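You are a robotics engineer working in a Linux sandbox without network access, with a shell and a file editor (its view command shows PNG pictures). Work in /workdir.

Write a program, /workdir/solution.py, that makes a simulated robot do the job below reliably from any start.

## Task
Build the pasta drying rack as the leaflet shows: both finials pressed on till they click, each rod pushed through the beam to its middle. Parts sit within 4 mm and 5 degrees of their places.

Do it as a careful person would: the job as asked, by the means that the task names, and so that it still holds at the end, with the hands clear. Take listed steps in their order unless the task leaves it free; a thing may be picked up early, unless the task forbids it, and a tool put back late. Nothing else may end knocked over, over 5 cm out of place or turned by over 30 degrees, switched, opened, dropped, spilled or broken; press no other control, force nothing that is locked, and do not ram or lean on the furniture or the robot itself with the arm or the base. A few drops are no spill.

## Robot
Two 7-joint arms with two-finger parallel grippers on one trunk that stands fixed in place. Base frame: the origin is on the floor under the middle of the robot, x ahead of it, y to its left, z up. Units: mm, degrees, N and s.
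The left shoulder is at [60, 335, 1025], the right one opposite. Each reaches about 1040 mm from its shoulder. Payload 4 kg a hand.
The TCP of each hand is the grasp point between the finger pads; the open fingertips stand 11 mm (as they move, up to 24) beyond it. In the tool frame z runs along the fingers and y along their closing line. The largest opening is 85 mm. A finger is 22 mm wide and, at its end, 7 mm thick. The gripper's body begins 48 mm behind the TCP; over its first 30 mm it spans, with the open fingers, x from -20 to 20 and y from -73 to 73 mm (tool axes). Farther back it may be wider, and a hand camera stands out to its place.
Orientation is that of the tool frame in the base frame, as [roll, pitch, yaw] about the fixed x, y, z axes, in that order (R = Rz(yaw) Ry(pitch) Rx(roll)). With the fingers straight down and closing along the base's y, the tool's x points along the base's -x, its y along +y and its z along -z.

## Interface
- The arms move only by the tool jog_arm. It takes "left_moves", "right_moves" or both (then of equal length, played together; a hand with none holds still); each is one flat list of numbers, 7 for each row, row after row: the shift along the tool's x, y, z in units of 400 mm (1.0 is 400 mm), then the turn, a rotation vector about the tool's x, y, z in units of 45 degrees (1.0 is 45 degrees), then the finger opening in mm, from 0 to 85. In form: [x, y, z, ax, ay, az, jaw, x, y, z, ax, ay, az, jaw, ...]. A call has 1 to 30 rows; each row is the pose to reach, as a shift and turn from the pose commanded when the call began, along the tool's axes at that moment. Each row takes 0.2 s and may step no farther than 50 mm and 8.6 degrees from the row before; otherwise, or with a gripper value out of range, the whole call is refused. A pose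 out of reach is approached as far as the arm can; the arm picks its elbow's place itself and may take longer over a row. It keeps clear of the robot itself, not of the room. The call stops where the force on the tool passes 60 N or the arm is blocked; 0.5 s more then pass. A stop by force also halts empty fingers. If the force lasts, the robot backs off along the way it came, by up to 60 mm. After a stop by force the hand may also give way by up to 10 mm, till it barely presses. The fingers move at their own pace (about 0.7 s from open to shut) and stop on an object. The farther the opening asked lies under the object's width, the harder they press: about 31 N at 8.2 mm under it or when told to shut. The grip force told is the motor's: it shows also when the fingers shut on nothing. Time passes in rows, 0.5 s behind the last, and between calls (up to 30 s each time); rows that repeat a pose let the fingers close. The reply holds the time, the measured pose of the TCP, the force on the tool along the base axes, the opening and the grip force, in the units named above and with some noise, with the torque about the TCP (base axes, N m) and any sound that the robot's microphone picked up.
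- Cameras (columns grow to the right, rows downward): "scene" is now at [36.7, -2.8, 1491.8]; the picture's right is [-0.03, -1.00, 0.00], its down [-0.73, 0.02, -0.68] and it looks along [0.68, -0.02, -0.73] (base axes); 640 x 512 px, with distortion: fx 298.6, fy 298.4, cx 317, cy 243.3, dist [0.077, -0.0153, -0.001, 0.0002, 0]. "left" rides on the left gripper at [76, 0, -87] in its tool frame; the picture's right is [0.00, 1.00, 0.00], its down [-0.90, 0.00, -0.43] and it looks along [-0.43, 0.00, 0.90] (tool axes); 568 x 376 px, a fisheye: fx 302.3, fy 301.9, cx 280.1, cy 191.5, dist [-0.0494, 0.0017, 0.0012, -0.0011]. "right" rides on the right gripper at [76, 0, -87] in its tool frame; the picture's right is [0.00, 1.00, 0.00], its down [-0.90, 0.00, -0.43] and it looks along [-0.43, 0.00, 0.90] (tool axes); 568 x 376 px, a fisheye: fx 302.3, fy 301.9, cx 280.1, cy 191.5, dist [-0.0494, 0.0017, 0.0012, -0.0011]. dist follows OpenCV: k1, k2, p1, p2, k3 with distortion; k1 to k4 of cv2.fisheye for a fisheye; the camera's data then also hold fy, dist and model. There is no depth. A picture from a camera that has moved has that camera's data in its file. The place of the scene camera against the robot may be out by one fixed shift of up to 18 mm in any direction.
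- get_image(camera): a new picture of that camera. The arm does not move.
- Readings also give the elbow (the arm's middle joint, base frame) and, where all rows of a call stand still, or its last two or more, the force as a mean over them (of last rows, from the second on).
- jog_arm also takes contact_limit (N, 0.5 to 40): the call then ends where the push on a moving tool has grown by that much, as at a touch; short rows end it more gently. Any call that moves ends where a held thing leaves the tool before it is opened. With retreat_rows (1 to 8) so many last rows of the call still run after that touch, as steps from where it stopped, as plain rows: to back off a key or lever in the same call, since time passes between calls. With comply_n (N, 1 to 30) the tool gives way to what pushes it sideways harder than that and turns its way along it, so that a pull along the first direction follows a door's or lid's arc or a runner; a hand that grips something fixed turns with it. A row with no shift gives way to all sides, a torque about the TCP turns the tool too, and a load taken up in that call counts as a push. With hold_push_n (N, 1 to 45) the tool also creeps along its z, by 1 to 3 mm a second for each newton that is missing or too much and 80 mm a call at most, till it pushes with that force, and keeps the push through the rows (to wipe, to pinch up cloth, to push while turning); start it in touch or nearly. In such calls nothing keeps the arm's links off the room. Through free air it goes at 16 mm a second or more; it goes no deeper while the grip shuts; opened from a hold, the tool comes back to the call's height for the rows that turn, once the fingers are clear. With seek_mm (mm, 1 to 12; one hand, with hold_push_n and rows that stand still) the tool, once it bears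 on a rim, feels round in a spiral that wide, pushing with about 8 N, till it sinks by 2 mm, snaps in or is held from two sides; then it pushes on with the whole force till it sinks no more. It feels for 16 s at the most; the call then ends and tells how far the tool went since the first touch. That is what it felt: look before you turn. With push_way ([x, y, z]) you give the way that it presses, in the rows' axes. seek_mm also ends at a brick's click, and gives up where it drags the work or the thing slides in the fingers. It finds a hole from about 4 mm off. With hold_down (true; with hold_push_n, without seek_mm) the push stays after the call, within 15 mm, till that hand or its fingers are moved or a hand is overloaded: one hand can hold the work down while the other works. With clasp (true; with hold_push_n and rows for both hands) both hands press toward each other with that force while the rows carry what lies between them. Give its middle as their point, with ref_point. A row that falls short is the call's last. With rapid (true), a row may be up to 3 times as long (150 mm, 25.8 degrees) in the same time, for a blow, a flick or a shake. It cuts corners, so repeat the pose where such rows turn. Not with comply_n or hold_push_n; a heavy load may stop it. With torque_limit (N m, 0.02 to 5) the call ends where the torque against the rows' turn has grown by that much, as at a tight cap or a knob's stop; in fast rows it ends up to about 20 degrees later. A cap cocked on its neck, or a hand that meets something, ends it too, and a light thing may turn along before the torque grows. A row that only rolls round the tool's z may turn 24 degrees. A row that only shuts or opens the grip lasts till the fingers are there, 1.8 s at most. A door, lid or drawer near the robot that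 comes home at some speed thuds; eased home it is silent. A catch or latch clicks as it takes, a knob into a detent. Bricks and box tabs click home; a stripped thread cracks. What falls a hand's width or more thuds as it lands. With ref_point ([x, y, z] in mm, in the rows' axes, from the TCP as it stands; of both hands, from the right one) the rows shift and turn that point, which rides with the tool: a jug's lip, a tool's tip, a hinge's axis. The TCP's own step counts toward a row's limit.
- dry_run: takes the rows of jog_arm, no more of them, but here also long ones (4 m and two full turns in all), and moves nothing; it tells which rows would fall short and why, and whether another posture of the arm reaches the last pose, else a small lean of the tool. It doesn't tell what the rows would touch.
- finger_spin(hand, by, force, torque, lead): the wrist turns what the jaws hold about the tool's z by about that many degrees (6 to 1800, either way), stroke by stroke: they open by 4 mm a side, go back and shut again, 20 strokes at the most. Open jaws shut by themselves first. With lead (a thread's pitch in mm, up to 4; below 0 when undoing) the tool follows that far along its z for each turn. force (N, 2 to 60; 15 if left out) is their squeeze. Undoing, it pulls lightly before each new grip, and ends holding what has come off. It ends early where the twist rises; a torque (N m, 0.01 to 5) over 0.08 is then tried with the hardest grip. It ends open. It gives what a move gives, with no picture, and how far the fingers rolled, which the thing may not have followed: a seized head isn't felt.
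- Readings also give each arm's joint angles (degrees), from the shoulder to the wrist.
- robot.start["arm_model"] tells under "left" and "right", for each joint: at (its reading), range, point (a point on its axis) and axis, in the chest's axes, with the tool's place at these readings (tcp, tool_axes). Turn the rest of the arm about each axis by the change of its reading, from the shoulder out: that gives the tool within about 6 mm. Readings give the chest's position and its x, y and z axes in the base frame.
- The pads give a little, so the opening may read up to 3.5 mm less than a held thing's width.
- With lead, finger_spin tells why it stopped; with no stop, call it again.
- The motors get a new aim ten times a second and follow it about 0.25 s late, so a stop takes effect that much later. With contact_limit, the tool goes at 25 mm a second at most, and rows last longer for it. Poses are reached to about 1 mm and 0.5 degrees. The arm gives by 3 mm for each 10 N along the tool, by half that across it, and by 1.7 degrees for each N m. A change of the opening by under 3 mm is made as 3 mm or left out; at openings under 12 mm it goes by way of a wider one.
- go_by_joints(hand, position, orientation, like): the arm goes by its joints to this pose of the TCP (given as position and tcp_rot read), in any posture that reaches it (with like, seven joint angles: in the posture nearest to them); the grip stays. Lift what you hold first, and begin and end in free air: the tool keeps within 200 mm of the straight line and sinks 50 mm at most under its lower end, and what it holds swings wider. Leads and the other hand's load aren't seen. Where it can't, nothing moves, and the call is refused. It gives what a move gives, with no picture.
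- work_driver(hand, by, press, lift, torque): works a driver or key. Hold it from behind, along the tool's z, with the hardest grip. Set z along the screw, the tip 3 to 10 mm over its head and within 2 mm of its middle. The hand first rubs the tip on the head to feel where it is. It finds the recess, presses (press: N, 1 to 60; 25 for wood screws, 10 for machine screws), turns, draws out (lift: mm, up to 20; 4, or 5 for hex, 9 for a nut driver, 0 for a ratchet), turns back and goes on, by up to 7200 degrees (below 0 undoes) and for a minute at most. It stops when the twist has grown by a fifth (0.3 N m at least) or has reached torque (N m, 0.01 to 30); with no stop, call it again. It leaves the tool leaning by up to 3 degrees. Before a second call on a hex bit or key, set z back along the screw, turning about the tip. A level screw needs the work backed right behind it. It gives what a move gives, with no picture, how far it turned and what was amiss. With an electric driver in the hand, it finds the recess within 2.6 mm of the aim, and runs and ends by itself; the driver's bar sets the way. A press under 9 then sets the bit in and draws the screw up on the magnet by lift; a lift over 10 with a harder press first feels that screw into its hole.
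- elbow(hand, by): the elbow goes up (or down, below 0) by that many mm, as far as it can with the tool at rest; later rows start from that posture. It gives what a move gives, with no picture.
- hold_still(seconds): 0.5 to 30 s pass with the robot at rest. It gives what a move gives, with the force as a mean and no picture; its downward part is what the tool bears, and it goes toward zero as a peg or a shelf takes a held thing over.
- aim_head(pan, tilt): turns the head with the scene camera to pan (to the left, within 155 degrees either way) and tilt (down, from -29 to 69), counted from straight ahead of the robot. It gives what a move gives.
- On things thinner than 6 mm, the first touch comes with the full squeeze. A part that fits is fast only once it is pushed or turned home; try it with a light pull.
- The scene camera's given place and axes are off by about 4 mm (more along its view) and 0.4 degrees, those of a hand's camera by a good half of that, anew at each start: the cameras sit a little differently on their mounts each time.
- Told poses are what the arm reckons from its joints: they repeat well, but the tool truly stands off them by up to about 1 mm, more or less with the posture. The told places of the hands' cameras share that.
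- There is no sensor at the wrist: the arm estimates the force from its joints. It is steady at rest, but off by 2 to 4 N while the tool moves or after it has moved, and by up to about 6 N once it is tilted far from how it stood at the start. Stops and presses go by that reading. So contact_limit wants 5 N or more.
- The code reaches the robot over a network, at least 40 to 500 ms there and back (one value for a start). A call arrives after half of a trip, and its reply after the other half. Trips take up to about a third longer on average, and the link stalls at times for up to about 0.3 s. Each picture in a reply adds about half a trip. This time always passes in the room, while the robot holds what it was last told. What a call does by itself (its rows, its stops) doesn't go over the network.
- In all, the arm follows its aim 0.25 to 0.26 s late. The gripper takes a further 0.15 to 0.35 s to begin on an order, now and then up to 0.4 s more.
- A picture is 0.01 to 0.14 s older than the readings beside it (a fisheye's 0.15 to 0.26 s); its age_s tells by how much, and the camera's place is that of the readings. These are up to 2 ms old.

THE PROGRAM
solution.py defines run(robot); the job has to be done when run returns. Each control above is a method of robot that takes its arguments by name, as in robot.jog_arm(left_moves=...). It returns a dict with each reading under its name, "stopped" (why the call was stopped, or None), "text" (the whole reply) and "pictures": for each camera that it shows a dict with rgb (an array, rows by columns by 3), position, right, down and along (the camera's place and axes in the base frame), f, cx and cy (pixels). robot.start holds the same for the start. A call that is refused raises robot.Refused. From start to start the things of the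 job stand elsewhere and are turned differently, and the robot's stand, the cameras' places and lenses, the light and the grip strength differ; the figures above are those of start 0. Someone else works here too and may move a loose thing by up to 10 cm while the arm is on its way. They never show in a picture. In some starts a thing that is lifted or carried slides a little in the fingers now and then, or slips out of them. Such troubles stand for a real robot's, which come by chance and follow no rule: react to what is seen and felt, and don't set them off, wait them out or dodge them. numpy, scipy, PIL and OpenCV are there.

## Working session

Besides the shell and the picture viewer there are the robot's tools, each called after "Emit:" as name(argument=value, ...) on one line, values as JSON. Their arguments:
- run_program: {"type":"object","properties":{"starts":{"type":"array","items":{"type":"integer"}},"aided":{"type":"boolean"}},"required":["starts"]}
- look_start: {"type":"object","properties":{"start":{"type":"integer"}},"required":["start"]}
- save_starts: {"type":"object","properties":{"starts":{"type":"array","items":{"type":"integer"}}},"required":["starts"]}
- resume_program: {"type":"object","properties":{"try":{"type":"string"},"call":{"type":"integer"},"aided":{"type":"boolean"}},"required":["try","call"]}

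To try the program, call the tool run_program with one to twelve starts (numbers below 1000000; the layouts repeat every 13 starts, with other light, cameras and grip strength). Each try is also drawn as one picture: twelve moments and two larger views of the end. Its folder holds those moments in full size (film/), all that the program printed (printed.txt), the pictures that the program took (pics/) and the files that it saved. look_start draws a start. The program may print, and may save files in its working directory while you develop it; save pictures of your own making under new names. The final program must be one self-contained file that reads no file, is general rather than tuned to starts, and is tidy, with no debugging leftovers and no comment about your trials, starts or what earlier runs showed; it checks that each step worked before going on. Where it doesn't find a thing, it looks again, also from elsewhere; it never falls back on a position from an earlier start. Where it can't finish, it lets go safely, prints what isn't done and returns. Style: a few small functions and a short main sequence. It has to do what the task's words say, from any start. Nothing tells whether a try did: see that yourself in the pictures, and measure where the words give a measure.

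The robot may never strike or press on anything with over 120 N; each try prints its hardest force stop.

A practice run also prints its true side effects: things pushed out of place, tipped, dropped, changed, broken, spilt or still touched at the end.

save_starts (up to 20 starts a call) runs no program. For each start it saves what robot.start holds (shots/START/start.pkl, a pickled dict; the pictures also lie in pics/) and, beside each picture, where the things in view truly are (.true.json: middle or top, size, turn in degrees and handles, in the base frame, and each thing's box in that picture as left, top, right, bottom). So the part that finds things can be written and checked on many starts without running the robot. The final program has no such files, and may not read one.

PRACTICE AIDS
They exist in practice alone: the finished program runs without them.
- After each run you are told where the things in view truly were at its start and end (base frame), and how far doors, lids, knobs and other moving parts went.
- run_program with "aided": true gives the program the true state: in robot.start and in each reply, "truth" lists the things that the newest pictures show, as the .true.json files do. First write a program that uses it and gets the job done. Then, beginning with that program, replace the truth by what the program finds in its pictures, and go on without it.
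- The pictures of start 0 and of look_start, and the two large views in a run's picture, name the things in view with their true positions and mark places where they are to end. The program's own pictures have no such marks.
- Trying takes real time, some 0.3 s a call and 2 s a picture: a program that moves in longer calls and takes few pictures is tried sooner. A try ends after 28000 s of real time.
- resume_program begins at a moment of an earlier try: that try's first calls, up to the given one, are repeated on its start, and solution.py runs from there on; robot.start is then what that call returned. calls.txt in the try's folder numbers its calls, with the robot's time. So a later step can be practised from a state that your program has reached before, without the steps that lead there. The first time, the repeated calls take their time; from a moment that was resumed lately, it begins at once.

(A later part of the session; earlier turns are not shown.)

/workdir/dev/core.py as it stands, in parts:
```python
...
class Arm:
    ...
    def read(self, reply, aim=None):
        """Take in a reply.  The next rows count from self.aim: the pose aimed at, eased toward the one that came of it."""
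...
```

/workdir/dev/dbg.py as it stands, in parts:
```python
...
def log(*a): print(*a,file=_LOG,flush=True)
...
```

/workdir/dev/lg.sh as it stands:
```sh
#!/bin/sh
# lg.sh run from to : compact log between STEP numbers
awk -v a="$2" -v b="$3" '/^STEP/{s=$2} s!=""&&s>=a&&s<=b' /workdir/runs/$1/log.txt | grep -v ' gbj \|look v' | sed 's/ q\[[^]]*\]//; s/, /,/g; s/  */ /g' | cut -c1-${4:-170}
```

Emit:
run_program(starts=[26,27,28,29,30,31,32,33,34,35,36,37], aided=true)

```text
start 26: the program ran to its end; ended at 1042 s after 560 calls; force stops 0; side effects: none; picture: runs/026_start26/film.png
truly, at the start (base frame, mm): pasta rack base middle [794.0, -82.0, 753.0], turned -87.0 degrees; rack upright middle [584.0, 108.0, 754.0], turned -97.0 degrees; rack upright middle [584.0, -137.0, 754.0], turned -92.0 degrees; rack beam middle [523.0, -16.0, 755.0], turned 90.0 degrees; drying rod middle [739.0, 395.0, 756.0], turned -112.0 degrees; drying rod middle [723.0, 356.0, 756.0], turned -112.0 degrees; drying rod middle [707.0, 318.0, 756.0], turned -112.0 degrees; drying rod middle [691.0, 279.0, 756.0], turned -112.0 degrees; drying rod middle [670.0, -365.0, 756.0], turned -52.0 degrees; drying rod middle [696.0, -398.0, 756.0], turned -52.0 degrees; drying rod middle [722.0, -431.0, 756.0], turned -52.0 degrees; drying rod middle [749.0, -464.0, 756.0], turned -52.0 degrees; rack finial middle [662.0, 90.0, 754.0], turned -144.0 degrees; rack finial middle [649.0, -90.0, 754.0], turned -161.0 degrees; rod rest middle [715.0, 337.0, 746.0], turned -112.0 degrees; rod rest middle [709.0, -414.0, 746.0], turned -52.0 degrees
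truly, at the end (base frame, mm): pasta rack base middle [794.0, -82.0, 753.0], turned -87.0 degrees; rack upright middle [786.0, 68.0, 853.0], turned -177.0 degrees; rack upright middle [801.0, -232.0, 853.0], turned 3.0 degrees; rack beam middle [794.0, -82.0, 932.0], turned 93.0 degrees; drying rod middle [794.0, -65.0, 932.0], turned 92.0 degrees; drying rod middle [789.0, 33.0, 932.0], turned -87.0 degrees; drying rod middle [790.0, 1.0, 932.0], turned -88.0 degrees; drying rod middle [792.0, -32.0, 932.0], turned -88.0 degrees; drying rod middle [798.0, -164.0, 932.0], turned -87.0 degrees; drying rod middle [800.0, -197.0, 932.0], turned -88.0 degrees; drying rod middle [795.0, -98.0, 932.0], turned -88.0 degrees; drying rod middle [796.0, -132.0, 932.0], turned -87.0 degrees; rack finial middle [786.0, 68.0, 961.0], turned -146.0 degrees; rack finial middle [801.0, -232.0, 961.0], turned -161.0 degrees; rod rest middle [709.0, -414.0, 746.0], turned -52.0 degrees; rod rest middle [716.0, 338.0, 746.0], turned -113.0 degrees
Trouble: the left hand has lost its part
The rack is built.

start 27: the program ran to its end; ended at 942 s after 486 calls; force stops 0; side effects: none; picture: runs/026_start27/film.png
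truly, at the start (base frame, mm): pasta rack base middle [806.0, -46.0, 753.0], turned 75.0 degrees; rack upright middle [596.0, 33.0, 754.0], turned -100.0 degrees; rack upright middle [609.0, -210.0, 754.0], turned -82.0 degrees; rack beam middle [670.0, -118.0, 755.0], turned -91.0 degrees; drying rod middle [654.0, 348.0, 756.0], turned -64.0 degrees; drying rod middle [673.0, 310.0, 756.0], turned -64.0 degrees; drying rod middle [691.0, 272.0, 756.0], turned -64.0 degrees; drying rod middle [710.0, 235.0, 756.0], turned -64.0 degrees; drying rod middle [762.0, -378.0, 756.0], turned -106.0 degrees; drying rod middle [750.0, -418.0, 756.0], turned -106.0 degrees; drying rod middle [738.0, -459.0, 756.0], turned -106.0 degrees; drying rod middle [727.0, -499.0, 756.0], turned -106.0 degrees; rack finial middle [524.0, 151.0, 754.0], turned -162.0 degrees; rack finial middle [608.0, -353.0, 754.0], turned -152.0 degrees; rod rest middle [682.0, 291.0, 746.0], turned -64.0 degrees; rod rest middle [744.0, -439.0, 746.0], turned -106.0 degrees
truly, at the end (base frame, mm): pasta rack base middle [806.0, -46.0, 753.0], turned 75.0 degrees; rack upright middle [844.0, 99.0, 853.0], turned 165.0 degrees; rack upright middle [768.0, -191.0, 853.0], turned -15.0 degrees; rack beam middle [807.0, -46.0, 932.0], turned -105.0 degrees; drying rod middle [837.0, 66.0, 932.0], turned -104.0 degrees; drying rod middle [829.0, 34.0, 932.0], turned -105.0 degrees; drying rod middle [818.0, 2.0, 932.0], turned -105.0 degrees; drying rod middle [811.0, -30.0, 932.0], turned -105.0 degrees; drying rod middle [803.0, -62.0, 932.0], turned -105.0 degrees; drying rod middle [794.0, -93.0, 932.0], turned -105.0 degrees; drying rod middle [787.0, -125.0, 932.0], turned -105.0 degrees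; drying rod middle [777.0, -157.0, 932.0], turned -105.0 degrees; rack finial middle [844.0, 99.0, 961.0], turned 170.0 degrees; rack finial middle [768.0, -191.0, 961.0], turned -172.0 degrees; rod rest middle [682.0, 291.0, 746.0], turned -64.0 degrees
The rack is built.

start 28: the program ran to its end; ended at 814 s after 474 calls; force stops 0; side effects: none; picture: runs/026_start28/film.png
truly, at the start (base frame, mm): pasta rack base middle [786.0, 11.0, 753.0], turned -95.0 degrees; rack upright middle [580.0, 111.0, 754.0], turned -90.0 degrees; rack upright middle [571.0, -125.0, 754.0], turned -88.0 degrees; rack beam middle [656.0, 4.0, 755.0], turned -97.0 degrees; drying rod middle [654.0, 387.0, 756.0], turned -65.0 degrees; drying rod middle [671.0, 349.0, 756.0], turned -65.0 degrees; drying rod middle [689.0, 311.0, 756.0], turned -65.0 degrees; drying rod middle [706.0, 273.0, 756.0], turned -65.0 degrees; drying rod middle [747.0, -325.0, 756.0], turned -82.0 degrees; drying rod middle [753.0, -367.0, 756.0], turned -82.0 degrees; drying rod middle [759.0, -409.0, 756.0], turned -82.0 degrees; drying rod middle [764.0, -450.0, 756.0], turned -82.0 degrees; rack finial middle [532.0, 36.0, 754.0], turned 162.0 degrees; rack finial middle [519.0, -56.0, 754.0], turned 128.0 degrees; rod rest middle [680.0, 330.0, 746.0], turned -65.0 degrees; rod rest middle [756.0, -388.0, 746.0], turned -82.0 degrees
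truly, at the end (base frame, mm): pasta rack base middle [786.0, 11.0, 753.0], turned -95.0 degrees; rack upright middle [800.0, 160.0, 853.0], turned 175.0 degrees; rack upright middle [772.0, -138.0, 853.0], turned -5.0 degrees; rack beam middle [786.0, 11.0, 932.0], turned -95.0 degrees; drying rod middle [797.0, 125.0, 932.0], turned -95.0 degrees; drying rod middle [793.0, 93.0, 932.0], turned -95.0 degrees; drying rod middle [791.0, 60.0, 932.0], turned -96.0 degrees; drying rod middle [788.0, 27.0, 932.0], turned -96.0 degrees; drying rod middle [786.0, -6.0, 932.0], turned -95.0 degrees; drying rod middle [784.0, -39.0, 932.0], turned -95.0 degrees; drying rod middle [778.0, -72.0, 932.0], turned -96.0 degrees; drying rod middle [775.0, -104.0, 932.0], turned -95.0 degrees; rack finial middle [800.0, 160.0, 961.0], turned 151.0 degrees; rack finial middle [772.0, -138.0, 961.0], turned 94.0 degrees; rod rest middle [680.0, 330.0, 746.0], turned -66.0 degrees
The rack is built.

start 29: the program ran to its end; ended at 827 s after 471 calls; force stops 0; side effects: none; picture: runs/026_start29/film.png
truly, at the start (base frame, mm): pasta rack base middle [787.0, -65.0, 753.0], turned -87.0 degrees; rack upright middle [570.0, 132.0, 754.0], turned -86.0 degrees; rack upright middle [578.0, -133.0, 754.0], turned -93.0 degrees; rack beam middle [638.0, -83.0, 755.0], turned -87.0 degrees; drying rod middle [732.0, 402.0, 756.0], turned -87.0 degrees; drying rod middle [734.0, 361.0, 756.0], turned -87.0 degrees; drying rod middle [736.0, 319.0, 756.0], turned -87.0 degrees; drying rod middle [738.0, 277.0, 756.0], turned -87.0 degrees; drying rod middle [716.0, -327.0, 756.0], turned -106.0 degrees; drying rod middle [704.0, -368.0, 756.0],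 turned -106.0 degrees; drying rod middle [692.0, -408.0, 756.0], turned -106.0 degrees; drying rod middle [681.0, -448.0, 756.0], turned -106.0 degrees; rack finial middle [683.0, 139.0, 754.0], turned -162.0 degrees; rack finial middle [522.0, -202.0, 754.0], turned -2.0 degrees; rod rest middle [698.0, -388.0, 746.0], turned -106.0 degrees; red tape gun middle [694.0, 664.0, 769.0], turned 10.0 degrees
truly, at the end (base frame, mm): pasta rack base middle [787.0, -65.0, 753.0], turned -87.0 degrees; rack upright middle [780.0, 85.0, 853.0], turned -177.0 degrees; rack upright middle [794.0, -215.0, 853.0], turned 3.0 degrees; rack beam middle [787.0, -65.0, 932.0], turned -87.0 degrees; drying rod middle [782.0, 51.0, 932.0], turned -87.0 degrees; drying rod middle [784.0, 18.0, 932.0], turned -87.0 degrees; drying rod middle [786.0, -15.0, 932.0], turned -88.0 degrees; drying rod middle [787.0, -48.0, 932.0], turned -88.0 degrees; drying rod middle [789.0, -81.0, 932.0], turned -87.0 degrees; drying rod middle [791.0, -114.0, 932.0], turned -88.0 degrees; drying rod middle [792.0, -147.0, 932.0], turned -88.0 degrees; drying rod middle [794.0, -180.0, 932.0], turned -87.0 degrees; rack finial middle [780.0, 85.0, 961.0], turned -162.0 degrees; rack finial middle [794.0, -215.0, 961.0], turned -49.0 degrees; red tape gun middle [694.0, 664.0, 769.0], turned 10.0 degrees; rod rest middle [698.0, -387.0, 746.0], turned -107.0 degrees
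truly, parts that move: brown carton right wall turns from 90 (shut) to 0 (open) degrees: 2 at the start, 2 to 2 on the way, 2 at the end; brown carton right bottom flap turns from 90 (shut) to 0 (open) degrees: -0 at the start, -0 to -0 on the way, -0 at the end
The rack is built.

start 30: the program ran to its end; ended at 758 s after 442 calls; force stops 0; side effects: none; picture: runs/026_start30/film.png
truly, at the start (base frame, mm): pasta rack base middle [795.0, -35.0, 753.0], turned -107.0 degrees; rack upright middle [574.0, 82.0, 754.0], turned -83.0 degrees; rack upright middle [563.0, -213.0, 754.0], turned -87.0 degrees; rack beam middle [652.0, -14.0, 755.0], turned -88.0 degrees; drying rod middle [766.0, 381.0, 756.0], turned -91.0 degrees; drying rod middle [765.0, 339.0, 756.0], turned -91.0 degrees; drying rod middle [765.0, 297.0, 756.0], turned -91.0 degrees; drying rod middle [764.0, 255.0, 756.0], turned -91.0 degrees; drying rod middle [752.0, -291.0, 756.0], turned -80.0 degrees; drying rod middle [759.0, -332.0, 756.0], turned -80.0 degrees; drying rod middle [767.0, -373.0, 756.0], turned -80.0 degrees; drying rod middle [775.0, -415.0, 756.0], turned -80.0 degrees; rack finial middle [511.0, 54.0, 754.0], turned 124.0 degrees; rack finial middle [496.0, -280.0, 754.0], turned 65.0 degrees; rod rest middle [765.0, 318.0, 746.0], turned -91.0 degrees; rod rest middle [763.0, -353.0, 746.0], turned -80.0 degrees
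truly, at the end (base frame, mm): pasta rack base middle [795.0, -35.0, 753.0], turned -107.0 degrees; rack upright middle [838.0, 109.0, 853.0], turned 164.0 degrees; rack upright middle [752.0, -179.0, 853.0], turned -17.0 degrees; rack beam middle [795.0, -35.0, 932.0], turned -107.0 degrees; drying rod middle [827.0, 76.0, 932.0], turned -107.0 degrees; drying rod middle [818.0, 44.0, 932.0], turned -107.0 degrees; drying rod middle [811.0, 12.0, 932.0], turned -107.0 degrees; drying rod middle [799.0, -19.0, 932.0], turned -107.0 degrees; drying rod middle [789.0, -50.0, 932.0], turned -108.0 degrees; drying rod middle [771.0, -113.0, 932.0], turned -107.0 degrees; drying rod middle [783.0, -83.0, 932.0], turned -107.0 degrees; drying rod middle [763.0, -146.0, 932.0], turned -107.0 degrees; rack finial middle [838.0, 109.0, 961.0], turned 118.0 degrees; rack finial middle [752.0, -179.0, 961.0], turned 139.0 degrees; red tape gun middle [694.0, 614.0, 769.0], turned 10.0 degrees; rod rest middle [765.0, 318.0, 746.0], turned -91.0 degrees
The rack is built.

start 31: the program ran to its end; ended at 779 s after 491 calls; force stops 0; side effects: none; picture: runs/026_start31/film.png
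truly, at the start (base frame, mm): pasta rack base middle [830.0, -114.0, 753.0], turned -93.0 degrees; rack upright middle [559.0, 96.0, 754.0], turned -103.0 degrees; rack upright middle [529.0, -180.0, 754.0], turned -88.0 degrees; rack beam middle [660.0, -100.0, 755.0], turned -94.0 degrees; drying rod middle [734.0, 376.0, 756.0], turned -79.0 degrees; drying rod middle [742.0, 335.0, 756.0], turned -79.0 degrees; drying rod middle [750.0, 293.0, 756.0], turned -79.0 degrees; drying rod middle [758.0, 252.0, 756.0], turned -79.0 degrees; drying rod middle [746.0, -367.0, 756.0], turned -73.0 degrees; drying rod middle [758.0, -407.0, 756.0], turned -73.0 degrees; drying rod middle [770.0, -447.0, 756.0], turned -73.0 degrees; drying rod middle [782.0, -487.0, 756.0], turned -73.0 degrees; rack finial middle [724.0, 73.0, 754.0], turned -165.0 degrees; rack finial middle [718.0, -259.0, 754.0], turned 8.0 degrees; rod rest middle [746.0, 314.0, 746.0], turned -79.0 degrees
truly, at the end (base frame, mm): pasta rack base middle [830.0, -114.0, 753.0], turned -94.0 degrees; rack upright middle [839.0, 35.0, 853.0], turned 177.0 degrees; rack upright middle [821.0, -264.0, 853.0], turned -4.0 degrees; rack beam middle [831.0, -114.0, 932.0], turned -93.0 degrees; drying rod middle [839.0, 1.0, 932.0], turned -94.0 degrees; drying rod middle [837.0, -32.0, 932.0], turned -94.0 degrees; drying rod middle [835.0, -65.0, 932.0], turned -94.0 degrees; drying rod middle [833.0, -98.0, 932.0], turned -95.0 degrees; drying rod middle [831.0, -130.0, 932.0], turned -94.0 degrees; drying rod middle [828.0, -164.0, 932.0], turned -95.0 degrees; drying rod middle [826.0, -197.0, 932.0], turned -94.0 degrees; drying rod middle [824.0, -230.0, 932.0], turned -93.0 degrees; rack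 finial middle [839.0, 35.0, 961.0], turned -175.0 degrees; rack finial middle [821.0, -264.0, 961.0], turned -4.0 degrees; rod rest middle [746.0, 314.0, 746.0], turned -80.0 degrees
The rack is built.

start 32: the program ran to its end; ended at 935 s after 466 calls; force stops 0; side effects: none; picture: runs/026_start32/film.png
truly, at the start (base frame, mm): pasta rack base middle [772.0, -65.0, 753.0], turned -102.0 degrees; rack upright middle [566.0, 126.0, 754.0], turned -93.0 degrees; rack upright middle [568.0, -169.0, 754.0], turned -94.0 degrees; rack beam middle [630.0, 7.0, 755.0], turned -88.0 degrees; drying rod middle [665.0, 406.0, 756.0], turned -96.0 degrees; drying rod middle [661.0, 364.0, 756.0], turned -96.0 degrees; drying rod middle [656.0, 322.0, 756.0], turned -96.0 degrees; drying rod middle [652.0, 280.0, 756.0], turned -96.0 degrees; drying rod middle [727.0, -367.0, 756.0], turned -55.0 degrees; drying rod middle [751.0, -401.0, 756.0], turned -55.0 degrees; drying rod middle [775.0, -435.0, 756.0], turned -55.0 degrees; drying rod middle [799.0, -470.0, 756.0], turned -55.0 degrees; rack finial middle [509.0, 147.0, 754.0], turned 64.0 degrees; rack finial middle [619.0, -211.0, 754.0], turned -93.0 degrees; rod rest middle [658.0, 343.0, 746.0], turned -96.0 degrees
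truly, at the end (base frame, mm): pasta rack base middle [772.0, -65.0, 753.0], turned -102.0 degrees; rack upright middle [804.0, 82.0, 853.0], turned 168.0 degrees; rack upright middle [740.0, -211.0, 853.0], turned -12.0 degrees; rack beam middle [772.0, -64.0, 932.0], turned -102.0 degrees; drying rod middle [790.0, 16.0, 932.0], turned -102.0 degrees; drying rod middle [775.0, -48.0, 932.0], turned -102.0 degrees; drying rod middle [782.0, -16.0, 932.0], turned -102.0 degrees; drying rod middle [798.0, 49.0, 932.0], turned -102.0 degrees; drying rod middle [769.0, -80.0, 932.0], turned -103.0 degrees; drying rod middle [756.0, -145.0, 932.0], turned -102.0 degrees; drying rod middle [762.0, -112.0, 932.0], turned -102.0 degrees; drying rod middle [750.0, -178.0, 932.0], turned -102.0 degrees; rack finial middle [804.0, 82.0, 961.0], turned 23.0 degrees; rack finial middle [740.0, -211.0, 961.0], turned -119.0 degrees; rod rest middle [658.0, 343.0, 746.0], turned -96.0 degrees; rod rest middle [763.0, -418.0, 746.0], turned -55.0 degrees
The rack is built.

start 33: the program ran to its end; ended at 1108 s after 552 calls; force stops 0; side effects: none; picture: runs/026_start33/film.png
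truly, at the start (base frame, mm): pasta rack base middle [831.0, -152.0, 753.0], turned -82.0 degrees; rack upright middle [584.0, 1.0, 754.0], turned -89.0 degrees; rack upright middle [591.0, -260.0, 754.0], turned -85.0 degrees; rack beam middle [661.0, -188.0, 755.0], turned -93.0 degrees; drying rod middle [664.0, 299.0, 756.0], turned -70.0 degrees; drying rod middle [679.0, 259.0, 756.0], turned -70.0 degrees; drying rod middle [693.0, 220.0, 756.0], turned -70.0 degrees; drying rod middle [707.0, 180.0, 756.0], turned -70.0 degrees; drying rod middle [689.0, -441.0, 756.0], turned -112.0 degrees; drying rod middle [674.0, -480.0, 756.0], turned -112.0 degrees; drying rod middle [658.0, -519.0, 756.0], turned -112.0 degrees; drying rod middle [643.0, -558.0, 756.0], turned -112.0 degrees; rack finial middle [529.0, 14.0, 754.0], turned -53.0 degrees; rack finial middle [525.0, -195.0, 754.0], turned -7.0 degrees; rod rest middle [686.0, 239.0, 746.0], turned -70.0 degrees; rod rest middle [666.0, -500.0, 746.0], turned -112.0 degrees
truly, at the end (base frame, mm): pasta rack base middle [831.0, -152.0, 753.0], turned -82.0 degrees; rack upright middle [811.0, -3.0, 853.0], turned -173.0 degrees; rack upright middle [851.0, -300.0, 853.0], turned 7.0 degrees; rack beam middle [831.0, -151.0, 932.0], turned -82.0 degrees; drying rod middle [816.0, -37.0, 932.0], turned -83.0 degrees; drying rod middle [821.0, -69.0, 932.0], turned -83.0 degrees; drying rod middle [825.0, -102.0, 932.0], turned -83.0 degrees; drying rod middle [829.0, -135.0, 932.0], turned -83.0 degrees; drying rod middle [833.0, -168.0, 932.0], turned -83.0 degrees; drying rod middle [838.0, -200.0, 932.0], turned -83.0 degrees; drying rod middle [843.0, -233.0, 932.0], turned -83.0 degrees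; drying rod middle [846.0, -266.0, 932.0], turned -82.0 degrees; rack finial middle [811.0, -3.0, 961.0], turned -60.0 degrees; rack finial middle [851.0, -300.0, 961.0], turned 54.0 degrees; red tape gun middle [694.0, 564.0, 769.0], turned 10.0 degrees; rod rest middle [686.0, 239.0, 746.0], turned -70.0 degrees
Trouble: the right hand has lost its part
Trouble: the right hand was held up: None
The rack is built.

start 34: the program ran to its end; ended at 1099 s after 642 calls; force stops 0; side effects: none; picture: runs/026_start34/film.png
truly, at the start (base frame, mm): pasta rack base middle [829.0, 10.0, 753.0], turned -79.0 degrees; rack upright middle [603.0, 144.0, 754.0], turned -79.0 degrees; rack upright middle [634.0, -144.0, 754.0], turned -83.0 degrees; rack beam middle [691.0, -24.0, 755.0], turned -90.0 degrees; drying rod middle [748.0, 427.0, 756.0], turned -78.0 degrees; drying rod middle [757.0, 386.0, 756.0], turned -78.0 degrees; drying rod middle [765.0, 345.0, 756.0], turned -78.0 degrees; drying rod middle [774.0, 303.0, 756.0], turned -78.0 degrees; drying rod middle [699.0, -342.0, 756.0], turned -80.0 degrees; drying rod middle [707.0, -384.0, 756.0], turned -80.0 degrees; drying rod middle [714.0, -425.0, 756.0], turned -80.0 degrees; drying rod middle [721.0, -466.0, 756.0], turned -80.0 degrees; rack finial middle [673.0, 213.0, 754.0], turned -54.0 degrees; rack finial middle [764.0, -256.0, 754.0], turned 22.0 degrees; rod rest middle [710.0, -404.0, 746.0], turned -80.0 degrees; brown carton right bottom flap middle [660.0, 900.0, 744.0], turned to -0.0 degrees (shut 90.0, open 0.0)
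truly, at the end (base frame, mm): pasta rack base middle [829.0, 10.0, 753.0], turned -79.0 degrees; rack upright middle [801.0, 157.0, 853.0], turned -169.0 degrees; rack upright middle [857.0, -138.0, 853.0], turned 11.0 degrees; rack beam middle [829.0, 10.0, 932.0], turned -79.0 degrees; drying rod middle [809.0, 124.0, 932.0], turned -79.0 degrees; drying rod middle [813.0, 91.0, 932.0], turned -78.0 degrees; drying rod middle [819.0, 58.0, 932.0], turned -79.0 degrees; drying rod middle [826.0, 26.0, 932.0], turned -79.0 degrees; drying rod middle [832.0, -6.0, 932.0], turned -79.0 degrees; drying rod middle [838.0, -39.0, 932.0], turned -79.0 degrees; drying rod middle [844.0, -71.0, 932.0], turned -79.0 degrees; drying rod middle [851.0, -104.0, 932.0], turned -79.0 degrees; rack finial middle [801.0, 157.0, 961.0], turned -49.0 degrees; rack finial middle [857.0, -138.0, 961.0], turned 48.0 degrees; rod rest middle [710.0, -404.0, 746.0], turned -80.0 degrees
truly, parts that move: brown carton right bottom flap turns from 90 (shut) to 0 (open) degrees: -0 at the start, -0 to -0 on the way, -0 at the end
Trouble: the rods do not come to their middles
The rack is built.

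start 35: the program ran to its end; ended at 1107 s after 567 calls; force stops 0; side effects: none; picture: runs/026_start35/film.png
truly, at the start (base frame, mm): pasta rack base middle [792.0, 12.0, 753.0], turned -71.0 degrees; rack upright middle [573.0, 146.0, 754.0], turned -83.0 degrees; rack upright middle [548.0, -100.0, 754.0], turned -93.0 degrees; rack beam middle [651.0, -19.0, 755.0], turned -90.0 degrees; drying rod middle [681.0, 403.0, 756.0], turned -61.0 degrees; drying rod middle [702.0, 366.0, 756.0], turned -61.0 degrees; drying rod middle [722.0, 330.0, 756.0], turned -61.0 degrees; drying rod middle [743.0, 293.0, 756.0], turned -61.0 degrees; drying rod middle [767.0, -332.0, 756.0], turned -89.0 degrees; drying rod middle [767.0, -374.0, 756.0], turned -89.0 degrees; drying rod middle [768.0, -416.0, 756.0], turned -89.0 degrees; drying rod middle [768.0, -458.0, 756.0], turned -89.0 degrees; rack finial middle [513.0, 210.0, 754.0], turned -93.0 degrees; rack finial middle [854.0, -227.0, 754.0], turned 7.0 degrees; rod rest middle [712.0, 348.0, 746.0], turned -61.0 degrees
truly, at the end (base frame, mm): pasta rack base middle [792.0, 12.0, 753.0], turned -71.0 degrees; rack upright middle [742.0, 154.0, 853.0], turned 109.0 degrees; rack upright middle [842.0, -130.0, 853.0], turned 19.0 degrees; rack beam middle [792.0, 13.0, 932.0], turned -71.0 degrees; drying rod middle [765.0, 90.0, 932.0], turned -71.0 degrees; drying rod middle [755.0, 122.0, 932.0], turned -71.0 degrees; drying rod middle [776.0, 59.0, 932.0], turned -71.0 degrees; drying rod middle [786.0, 28.0, 932.0], turned -71.0 degrees; drying rod middle [797.0, -3.0, 932.0], turned -72.0 degrees; drying rod middle [809.0, -34.0, 932.0], turned -71.0 degrees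; drying rod middle [820.0, -66.0, 932.0], turned -71.0 degrees; drying rod middle [831.0, -97.0, 932.0], turned -71.0 degrees; rack finial middle [742.0, 154.0, 961.0], turned -103.0 degrees; rack finial middle [842.0, -130.0, 961.0], turned 1.0 degrees; rod rest middle [767.0, -395.0, 746.0], turned -89.0 degrees; rod rest middle [712.0, 347.0, 746.0], turned -60.0 degrees
Trouble: the upright is not where it was
Trouble: no finial lies within reach
Trouble: no finial lies within reach
Trouble: no finial lies within reach
The rack is built.

start 36: the program ran to its end; ended at 624 s after 247 calls; force stops 0; side effects: none; picture: runs/026_start36/film.png
truly, at the start (base frame, mm): pasta rack base middle [779.0, -65.0, 753.0], turned 75.0 degrees; rack upright middle [558.0, -14.0, 754.0], turned -88.0 degrees; rack upright middle [580.0, -252.0, 754.0], turned -90.0 degrees; rack beam middle [628.0, -139.0, 755.0], turned -90.0 degrees; drying rod middle [653.0, 294.0, 756.0], turned -90.0 degrees; drying rod middle [653.0, 252.0, 756.0], turned -90.0 degrees; drying rod middle [652.0, 210.0, 756.0], turned -90.0 degrees; drying rod middle [652.0, 168.0, 756.0], turned -90.0 degrees; drying rod middle [651.0, -419.0, 756.0], turned -72.0 degrees; drying rod middle [664.0, -459.0, 756.0], turned -72.0 degrees; drying rod middle [677.0, -499.0, 756.0], turned -72.0 degrees; drying rod middle [689.0, -539.0, 756.0], turned -72.0 degrees; rack finial middle [644.0, 107.0, 754.0], turned 53.0 degrees; rack finial middle [532.0, -186.0, 754.0], turned -87.0 degrees; rod rest middle [653.0, 231.0, 746.0], turned -90.0 degrees; rod rest middle [670.0, -479.0, 746.0], turned -72.0 degrees
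truly, at the end (base frame, mm): pasta rack base middle [779.0, -65.0, 753.0], turned 75.0 degrees; rack upright middle [816.0, 79.0, 854.0], turned 166.0 degrees; rack upright middle [741.0, -210.0, 854.0], turned 75.0 degrees; rack beam middle [776.0, -65.0, 966.0], turned -104.0 degrees; drying rod middle [653.0, 294.0, 756.0], turned -90.0 degrees; drying rod middle [653.0, 252.0, 756.0], turned -90.0 degrees; drying rod middle [652.0, 210.0, 756.0], turned -90.0 degrees; drying rod middle [652.0, 168.0, 756.0], turned -90.0 degrees; drying rod middle [651.0, -419.0, 756.0], turned -72.0 degrees; drying rod middle [664.0, -459.0, 756.0], turned -72.0 degrees; drying rod middle [677.0, -499.0, 756.0], turned -72.0 degrees; drying rod middle [689.0, -539.0, 756.0], turned -72.0 degrees; rack finial middle [644.0, 107.0, 754.0], turned 53.0 degrees; rack finial middle [532.0, -186.0, 754.0], turned -87.0 degrees; rod rest middle [653.0, 231.0, 746.0], turned -90.0 degrees
Trouble: the beam is not where it should be
Trouble: the base is not where it should be
Trouble: the base is not where it should be
Trouble: the base is not where it should be
Trouble: the base is not where it should be
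Trouble: the base is not where it should be
Trouble: the base is not where it should be
Stopped: the base is not where it should be
Not done: beam, finial, finial, rod, rod, rod, rod, rod, rod, rod, rod, centring

start 37: the program ran to its end; ended at 1333 s after 611 calls; force stops 0; side effects: pr rod7 on the floor; picture: runs/026_start37/film.png
truly, at the start (base frame, mm): pasta rack base middle [790.0, 42.0, 753.0], turned 102.0 degrees; rack upright middle [609.0, 127.0, 754.0], turned -81.0 degrees; rack upright middle [549.0, -159.0, 754.0], turned -81.0 degrees; rack beam middle [670.0, 14.0, 755.0], turned -90.0 degrees; drying rod middle [717.0, 420.0, 756.0], turned -98.0 degrees; drying rod middle [711.0, 378.0, 756.0], turned -98.0 degrees; drying rod middle [705.0, 337.0, 756.0], turned -98.0 degrees; drying rod middle [699.0, 295.0, 756.0], turned -98.0 degrees; drying rod middle [660.0, -319.0, 756.0], turned -99.0 degrees; drying rod middle [653.0, -360.0, 756.0], turned -99.0 degrees; drying rod middle [646.0, -402.0, 756.0], turned -99.0 degrees; drying rod middle [639.0, -443.0, 756.0], turned -99.0 degrees; rack finial middle [580.0, -13.0, 754.0], turned -92.0 degrees; rack finial middle [816.0, -191.0, 754.0], turned -102.0 degrees; rod rest middle [708.0, 357.0, 746.0], turned -98.0 degrees; rod rest middle [650.0, -381.0, 746.0], turned -99.0 degrees
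truly, at the end (base frame, mm): pasta rack base middle [790.0, 42.0, 753.0], turned 102.0 degrees; rack upright middle [760.0, 189.0, 853.0], turned 101.0 degrees; rack upright middle [820.0, -105.0, 853.0], turned 12.0 degrees; rack beam middle [790.0, 43.0, 932.0], turned -79.0 degrees; drying rod middle [766.0, 156.0, 932.0], turned -79.0 degrees; drying rod middle [772.0, 123.0, 932.0], turned -79.0 degrees; drying rod middle [778.0, 91.0, 932.0], turned -79.0 degrees; drying rod middle [786.0, 59.0, 932.0], turned -79.0 degrees; drying rod middle [789.0, 26.0, 932.0], turned -79.0 degrees; drying rod middle [798.0, -6.0, 932.0], turned -79.0 degrees; drying rod middle [806.0, -38.0, 932.0], turned -79.0 degrees; drying rod middle [533.0, -643.0, 6.0], turned 34.0 degrees; rack finial middle [760.0, 189.0, 961.0], turned -93.0 degrees; rack finial middle [820.0, -105.0, 961.0], turned -91.0 degrees; rod rest middle [650.0, -381.0, 746.0], turned -100.0 degrees
Trouble: the left hand has lost its part
Trouble: no rod lies within reach
Trouble: no rod lies within reach
Trouble: no rod lies within reach
Trouble: no rod lies within reach
Trouble: no rod lies within reach
Trouble: no rod lies within reach
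Stopped: no rod lies within reach
Not done: rod, centring
```

```bash
cd /workdir; ls runs/026_start36; mkdir -p dev/old/v4; cp dev/{core,parts,vision,job,act,dbg}.py dev/old/v4/; for s in $(seq 26 37); do echo -n "$s "; grep '^      T ' runs/026_start$s/log.txt | tail -1 | sed 's/.* X //'; done; grep -h "TROUBLE" runs/026_start{26,33,34,35,36,37}/log.txt | uniq -c | cut -c1-200
```

```text
calls.txt
film
film.png
log.txt
pics
printed.txt
solution.py
v002.pkl
v003.pkl
v004.pkl
v005.pkl
v006.pkl
v007.pkl
v008.pkl
v009.pkl
v010.pkl
v011.pkl
v012.pkl
v013.pkl
v014.pkl
v015.pkl
v016.pkl
v017.pkl
v018.pkl
v019.pkl
v020.pkl
v021.pkl
v022.pkl
v023.pkl
v024.pkl
v025.pkl
v026.pkl
v027.pkl
v028.pkl
v029.pkl
v030.pkl
v031.pkl
v032.pkl
v033.pkl
v034.pkl
v035.pkl
v036.pkl
v037.pkl
v038.pkl
v039.pkl
v040.pkl
v041.pkl
v042.pkl
26 17:0.9 115:1.0 83:0.3 50:0.6 -82:-0.3 -115:-0.0 -16:0.2 -50:-0.6
27 116:-0.0 83:0.5 49:-1.8 16:-0.3 -16:0.3 -49:-0.4 -81:1.1 -115:-0.2
28 115:1.0 82:-0.2 49:0.7 16:0.6 -17:1.5 -50:2.4 -83:-0.7 -116:-0.9
29 116:1.1 83:1.3 50:1.6 17:0.9 -16:1.2 -49:1.4 -82:0.7 -115:1.0
30 116:-1.9 82:-1.1 50:1.6 16:-0.9 -16:-1.4 -82:-0.1 -49:2.6 -116:1.9
31 115:2.0 82:1.7 49:1.4 16:1.2 -16:0.8 -50:-0.4 -83:-0.6 -116:-0.9
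32 82:1.0 16:-0.4 49:-0.2 116:1.9 -16:0.4 -83:1.2 -49:0.2 -116:2.2
33 115:1.0 83:1.5 49:0.9 16:0.2 -17:-0.4 -49:0.1 -83:0.5 -116:-1.2
34 116:2.1 83:-0.3 49:-0.7 16:0.1 -16:-0.1 -50:-0.5 -82:-0.7 -116:-0.2
35 82:-0.5 115:0.5 49:-0.2 16:-0.8 -17:-0.5 -50:0.8 -84:0.8 -117:1.1
36 
37 116:-2.0 82:-2.4 49:-2.6 16:-0.9 -16:-4.2 -50:-1.5 -83:0.3
      1 TROUBLE Trouble the left hand has lost its part ['insert', 'travel', 'travel', 'swing', 'read']
      1 TROUBLE Trouble the right hand has lost its part ['insert', 'travel', 'travel', 'swing', 'read']
      1 TROUBLE Trouble the right hand was held up: None ['fetch', 'grip_part', 'go']
      1 TROUBLE Trouble the rods do not come to their middles
      1 TROUBLE Trouble the upright is not where it was ['fetch', 'grip_part']
      3 TROUBLE Trouble no finial lies within reach ['fetch']
      1 TROUBLE Trouble the beam is not where it should be ['sight_seated', 'sight']
      6 TROUBLE Trouble the base is not where it should be ['sight_rack', 'sight']
      1 TROUBLE Trouble the left hand has lost its part ['fetch', 'back_out', 'move', 'read']
      6 TROUBLE Trouble no rod lies within reach ['fetch']
```

```bash
cd /workdir; sh dev/lg.sh 026_start36 2 2 190 | awk '/TROUBLE/{print; exit} {print}' | tail -48
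```

```text
STEP 2 beam 75
 > plan_taking
 < plan_taking ('right',(-10,45,0),[627.3,-139.3,755.1,-0.1,-0.0,179.8])
 164.9 r move [627.0,-149.4,806.2] F[-2.1,1.6,0.1] w40.1/0.1 e[-0.4,-0.2,0.2,0.0,-0.0,0.0] 
 T bas [779,-65,753] 75 0 | upr [817,80,853] 166 0 | upr [741,-210,853] 76 0 X 
 > refine
 fit v15 beam s4 share 1.00 d[1.4,-0.5,1.4,0.0,0.0,-0.0] at [628.7,-139.8,756.5] 0.1s
 < refine (np.float64(1.0),True,[629.0,-140.0,757.0,-0.0,-0.0,180.0])
 167.5 r move [628.2,-150.3,807.3] F[0.0,1.0,-1.4] w40.1/0.0 e[-0.8,-0.4,0.2,0.2,-0.0,-0.0] 
 169.7 r move [628.6,-149.7,769.2] F[0.4,0.0,-0.4] w40.1/0.1 e[-0.5,-0.1,0.7,0.2,-0.0,-0.0] cl 
 171.3 r move [628.6,-150.0,769.4] F[-0.3,0.0,0.6] w28.1/30.7 
 173.4 r move [628.2,-149.4,860.3] F[1.1,0.4,-3.5] w28.1/31.0 e[0.5,-0.5,0.1,0.1,-0.1,-0.0] 
 180.7 r move [756.6,-150.4,1077.6] F[0.9,3.4,-1.3] w28.1/31.1 e[-0.2,0.0,-0.3,-0.0,0.1,-0.0] 
 198.7 l move [669.9,121.2,1156.4] F[0.8,2.2,-0.3] w85.2/0.1 
 T bas [779,-65,753] 75 0 | upr [817,80,853] 166 0 | upr [741,-210,853] 76 0 | bea [760,-140,1063] -105 0 X 
 fit v16 base+2 s2 share 0.90 d[-1.2,1.1,-0.8,-0.0,-0.0,0.1] at [778.1,-64.1,752.7] 0.2s
 fit v16 base+2 s6 share 0.90 d[-1.2,1.3,-0.7,0.0,-0.1,0.2] at [778.1,-64.0,752.8] 0.2s
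 fit v16 beam s3 share 0.98 d[-1.5,-0.2,2.0,-0.2,-0.1,-0.1] at [759.2,-140.4,1061.7] 0.1s
 fit v16 beam s8 share 0.98 d[-2.0,0.4,2.0,-0.2,-0.1,-0.0] at [759.6,-140.8,1061.2] 0.1s
 > line_up
 203.2 r move [775.2,-74.1,1000.3] F[1.3,0.9,-2.6] w28.1/30.3 e[-0.6,-0.4,0.6,-0.3,-0.1,0.0] 
 T bas [779,-65,753] 75 0 | upr [817,80,853] 166 0 | upr [741,-210,853] 76 0 | bea [778,-64,986] -105 0 X 
 fit v17 base+2 s2 share 0.87 d[-0.1,0.2,-0.5,0.0,-0.0,0.1] at [778.0,-63.9,753.0] 0.2s
 fit v17 base+2 s6 share 0.86 d[-0.1,0.2,-0.6,0.1,-0.1,0.1] at [778.1,-63.9,752.9] 0.2s
 fit v17 beam s3 share 0.84 d[-0.4,0.7,0.2,-0.3,-0.1,-0.0] at [778.5,-64.5,983.9] 0.1s
 fit v17 beam s8 share 0.84 d[-0.5,0.7,0.2,-0.3,-0.1,-0.0] at [778.5,-64.5,983.8] 0.1s
 206.3 r move [774.4,-73.5,997.3] F[-0.4,0.9,-2.0] w28.1/30.9 e[0.4,-0.5,-0.1,0.2,-0.1,-0.0] 
 > press
 208.5 r move [774.9,-74.7,981.9] F[0.7,0.5,0.4] w28.1/31.4 e[25.0,0.0,-25.9,-0.2,0.1,-0.1] cl stopped in row 7 (right hand): the force on the tool changed by as much as was asked; the comma
 209.4 r move [774.1,-74.2,982.1] F[0.0,-1.8,1.1] w28.1/30.4 e[-0.3,-0.6,-0.5,0.0,-0.2,0.0] 
 < press 33.986742018382415
 210.8 r move [774.8,-73.0,981.8] F[-1.0,1.0,-0.8] w43.7/0.0 
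 213.1 r move [755.3,-149.3,1060.2] F[0.9,0.9,-2.8] w43.7/0.0 e[0.7,-0.4,0.0,0.0,-0.0,-0.0] 
 T bas [779,-65,753] 75 0 | upr [816,79,854] 166 1 | upr [741,-210,854] 75 0 | bea [776,-65,966] -104 5 X 
 fit v18 base+3 s2 share 0.55 d[-0.2,-0.4,-0.3,0.1,-0.0,0.0] at [777.8,-64.3,753.2] 0.3s
 fit v18 base+3 s6 share 0.55 d[-0.2,-0.3,-0.3,0.2,-0.0,0.0] at [777.8,-64.3,753.2] 0.3s
 > sight_seated
 fit v18 beam s3 share 0.50 d[0.4,-1.1,1.9,1.4,-1.0,-1.3] at [778.1,-65.7,933.6] 0.1s
TROUBLE Trouble the beam is not where it should be ['sight_seated','sight']
```

```bash
cd /workdir; cat > dev/st3.py <<'E'
import re,glob,sys
for d in sorted(sum([glob.glob('/workdir/runs/%s_*'%a) for a in sys.argv[1:]],[])):
    try: L=open(d+'/log.txt').read().split('\n')
    except OSError: continue
    step=''; hist=[]
    for l in L:
        if l.startswith('STEP'): step=l
        m=re.match(r' +([\d.]+) ([lr]) (\w+) (\[.*?\]) F.* w([\d.]+)/([\d.]+)',l)
        if m: hist.append((float(m[1]),m[2],m[3],[round(x) for x in eval(m[4])],float(m[5]),float(m[6])))
        if 'EXC' in l and 'lost' in l:
            k=len(hist)-1
            while k and hist[k-1][5]>10 and hist[k-1][4]>5: k-=1
            print(d[-11:],step,'grip',hist[k][5],hist[k][3],'then',[(round(h[0]-hist[k][0],1),h[2][0],h[3]) for h in hist[k+1:]][-3:],l[6:11])
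E
python dev/st3.py 024 025 026; grep -n "lost" -B4 -A12 runs/026_start37/log.txt | grep -v 'fit \|look\|refine' | sed 's/ q\[[^]]*\]//; s/, /,/g; s/  */ /g' | cut -c1-200 | head -20; grep -n "jog_arm\|go_by" runs/026_start37/calls.txt | tail -2
```

```text
/024_start4 STEP 1 upright 45 grip 42.7 [563, -227, 768] then [] move 
025_start14 STEP 2 beam 81 grip 40.7 [671, -109, 770] then [] move 
025_start15 STEP 10 rod 351 grip 43.8 [682, -376, 770] then [(9.5, 'g', [339, 30, 916]), (10.8, 'g', [219, 48, 950]), (12.0, 'g', [222, 38, 916])] swing
025_start16 STEP 4 finial 160 grip 40.0 [522, -202, 769] then [(1.8, 'm', [520, -202, 858])] swing
025_start18 STEP 6 rod 304 grip 29.7 [663, 362, 770] then [(2.1, 'm', [664, 363, 860])] swing
025_start18 STEP 7 rod 368 grip 29.7 [671, 322, 769] then [] move 
026_start26 STEP 5 rod 187 grip 31.1 [672, 424, 769] then [(2.0, 'm', [672, 422, 860]), (5.3, 'g', [656, 227, 871])] swing
026_start33 STEP 12 rod 375 grip 37.0 [695, -579, 769] then [(2.2, 'm', [694, -578, 860])] swing
026_start37 STEP 12 rod 357 grip 27.0 [570, -425, 769] then [] move 
719- 752.2 l move [571.9,-410.2,804.3] F[-1.6,2.6,0.5] w27.5/0.1 e[0.9,0.3,-0.2,-0.4,0.0,-0.0] 
720- 754.7 l move [569.5,-425.5,769.2] F[-0.9,1.3,0.9] w27.5/0.1 e[0.6,0.2,0.1,0.1,0.1,-0.3] cl 
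721- 756.4 l move [569.5,-425.3,768.9] F[-1.3,1.4,0.3] w11.6/27.0 
722: EXC move Trouble the left hand has lost its part
723:TROUBLE Trouble the left hand has lost its part ['fetch','back_out','move','read']
724- > withdraw
725- 762.3 l gbj [600.3,-189.9,850.5] F[-0.8,2.1,-0.1] w0.0/22.0 dq 1 {'heard': 'thud'}
726- 765.6 l gbj [559.2,82.8,898.4] F[-0.9,0.0,0.6] w0.0/21.6 dq 0 
727- 769.5 l gbj [552.2,324.7,1051.6] F[-0.3,2.4,-1.0] w0.0/21.7 dq 1 
728- 771.5 l move [552.2,324.8,1051.4] F[0.1,2.5,-1.0] w85.3/0.0 
729- T bas [790,42,753] 102 0 | bea [790,43,932] -79 0 | fin [760,189,961] -93 0 | fin [820,-105,961] -91 0 X 116:-2.0 82:-2.4 49:-2.6 16:-0.9 -16:-4.2 -50:-1.5 -83:0.3
731- 781.9 l gbj [556.0,187.8,1003.8] F[-0.2,2.5,-0.9] w85.3/0.0 dq 2 
732- 790.2 l gbj [552.0,5.5,1051.6] F[0.2,3.4,0.2] w85.3/0.1 dq 3 
733- T bas [790,42,753] 102 0 | bea [790,43,932] -79 0 | fin [760,189,961] -93 0 | fin [820,-105,961] -91 0 X 116:-2.0 82:-2.4 49:-2.6 16:-0.9 -16:-4.2 -50:-1.5 -83:0.3
735- 795.4 l gbj [485.9,154.9,969.3] F[0.2,2.7,0.8] w85.3/0.0 dq 0 
610:610 1332.0 s go_by_joints
611:611 1333.1 s go_by_joints
```

```bash
cd /workdir; grep -n "STEP 12" -A14 runs/026_start37/log.txt | head -16 | sed 's/ q\[[^]]*\]//; s/, /,/g; s/  */ /g' | cut -c1-200; cd dev; python sv.py ../runs/026_start37 $(grep -A14 "STEP 12" ../runs/026_start37/log.txt | grep -o "look v[0-9]*" | head -1 | tr -dc 0-9) 2>&1 | tail -2; cat sv.py; ls ../runs/026_start37/film
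```

```text
709:STEP 12 rod 357
710- > plan_taking
711- < plan_taking ('left',(-72,54,0),[636.7,-444.2,756.1,-23.9,2.0,-9.6])
712- 747.4 l gbj [531.8,-388.3,840.5] F[-0.5,2.4,1.7] w20.7/0.1 dq 2 
713- 749.2 l move [569.7,-410.8,803.3] F[-2.7,1.7,0.9] w27.5/0.1 e[0.5,-0.5,0.1,-0.3,-0.0,-0.1] 
714- T bas [790,42,753] 102 0 | bea [790,43,932] -79 0 | fin [760,189,961] -93 0 | fin [820,-105,961] -91 0 X 116:-2.0 82:-2.4 49:-2.6 16:-0.9 -16:-4.2 -50:-1.5 -83:0.3
715- look v63
716- > refine
717- fit v63 rod s4 share 1.00 d[2.6,1.8,0.3,-0.0,-0.0,0.5] at [639.3,-442.4,756.4] 0.0s
718- < refine (np.float64(1.0),True,[639.0,-442.0,756.0,-24.0,2.0,-9.0])
719- 752.2 l move [571.9,-410.2,804.3] F[-1.6,2.6,0.5] w27.5/0.1 e[0.9,0.3,-0.2,-0.4,0.0,-0.0] 
720- 754.7 l move [569.5,-425.5,769.2] F[-0.9,1.3,0.9] w27.5/0.1 e[0.6,0.2,0.1,0.1,0.1,-0.3] cl 
721- 756.4 l move [569.5,-425.3,768.9] F[-1.3,1.4,0.3] w11.6/27.0 
722- EXC move Trouble the left hand has lost its part
723-TROUBLE Trouble the left hand has lost its part ['fetch','back_out','move','read']
--
# sv.py run view[:fit] ... : draw saved views with before (red) / after (green) outlines
from h import *
ims=[]; run=sys.argv[1]; sc=float(os.environ.get('SC',1.5))
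for a in sys.argv[2:]:
    n,*k=a.split(':'); v=load(f'/workdir/runs/{run}/v{int(n):03d}.pkl'); items=[]; lab=a
    for i in map(int,k):
        f=v.d['fits'][i]; parts=mkparts(f['parts']); v.parts=mkparts(f['others'])+parts
        items+=[(parts,f['move'],(0,255,0))]; lab+=' %s %.2f'%(f['name'],f['share'])
    ims.append(draw(v,items,sc,label=lab))
show(ims,int(os.environ.get('COLS',2)))
00_0s.png
01_36s.png
02_82s.png
03_125s.png
04_207s.png
05_296s.png
06_465s.png
07_638s.png
08_790s.png
09_928s.png
10_1148s.png
11_1333s.png
```

View /workdir/runs/026_start37/film.png

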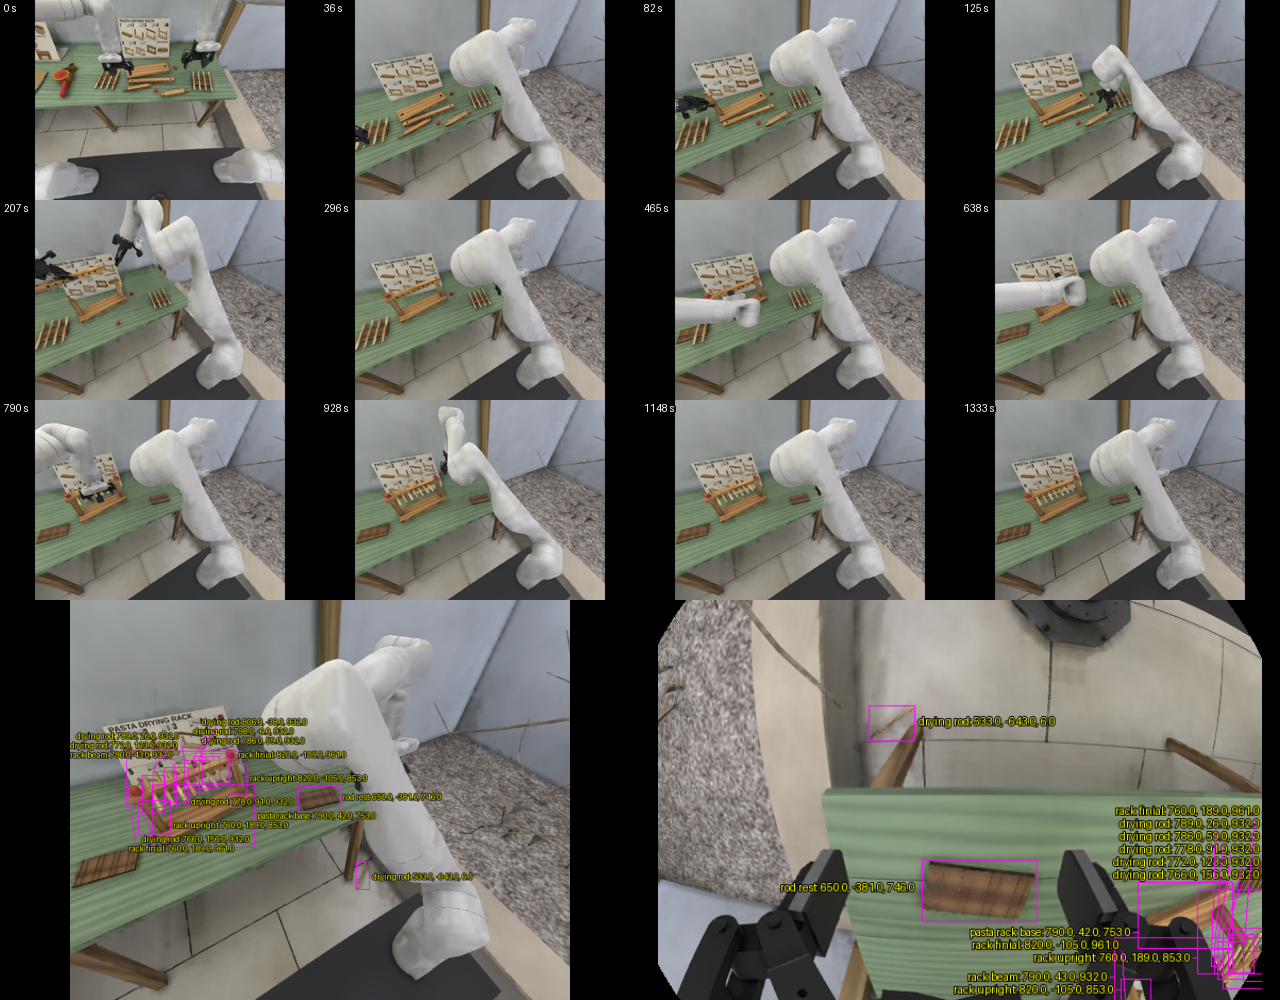

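```bash
cd /workdir; for r in 026_start26 026_start33 025_start18; do echo $r; awk '/< plan_taking/{p=$0} /SURVEY/{if(t){print; t=0}} /TROUBLE.*lost/{print p; t=1; n=3} / (gbj|move) /{if(n>0&&t){print; n=0}}' runs/$r/log.txt | sed 's/ q\[[^]]*\]//; s/, /,/g; s/  */ /g; s/\.0//g' | cut -c1-330; done; grep -h "< plan_taking" runs/026_*/log.txt | grep -E "\(-72|\(5[457]" | sed 's/.*plan_taking//' | awk -F'[][(), ]+' '{print $2,$3,$4}' | sort | uniq -c
```

```text
026_start26
 < plan_taking ('left',(-72,54,0),[739.8,392.6,756,0,0,-22.5])
 409 l gbj [616.3,405.9,951.6] F[1.6,1.3,-0.3] w0/25.2 dq 1 
 SURVEY [793.5,-85.2,753.9,-0,-0.1,3] [('rod',689,277,756),('rod',670,-365,756),('rod',721,354,756),('rod',748,-464,756),('rod',722,-431,756),('rod',706,315,756),('rod',640,146,756),('rod',696,-398,756)]
026_start33
 < plan_taking ('right',(55,25,60),[642.3,-558.2,756,-0,0,-21.7])
 782.6 r gbj [840.3,-520.8,1081.3] F[3.6,1.4,0.1] w0/29.9 dq 3 
 SURVEY [828.6,-154.1,753.3,-0,-0,7.1] [('rod',718,-463,756)]
025_start18
 < plan_taking ('left',(-72,47,15),[736.1,376,755.9,-0,0,10.5])
 661.9 l gbj [673.5,266.1,989.1] F[-0.9,0.8,1.9] w0/24.4 dq 1 
 SURVEY [830.4,-115.4,753.4,0,-0,-4.1] [('rod',744,-368,756),('rod',758,251,756),('rod',778,-490,756),('rod',743,334,756),('rod',768,-449,756),('rod',758,-408,756),('rod',724,72,756)]
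 < plan_taking ('left',(-72,47,15),[742.7,333.9,755.9,-0,0,10.1])
 796.8 l gbj [634.3,386.3,925] F[1.4,1.4,-0.3] w0/24.3 dq 2 
 SURVEY [827.1,-116.2,753.3,0,-0,-3.6] [('rod',744,-368,756),('rod',780,-488,756),('rod',768,-448,756),('rod',738,334,756),('rod',756,-408,756),('rod',722,73,756)]
      7 'left' -72 47
     39 'left' -72 54
     19 'right' -72 47
     19 'right' -72 54
      1 'right' 54 45
      6 'right' 55 25
```

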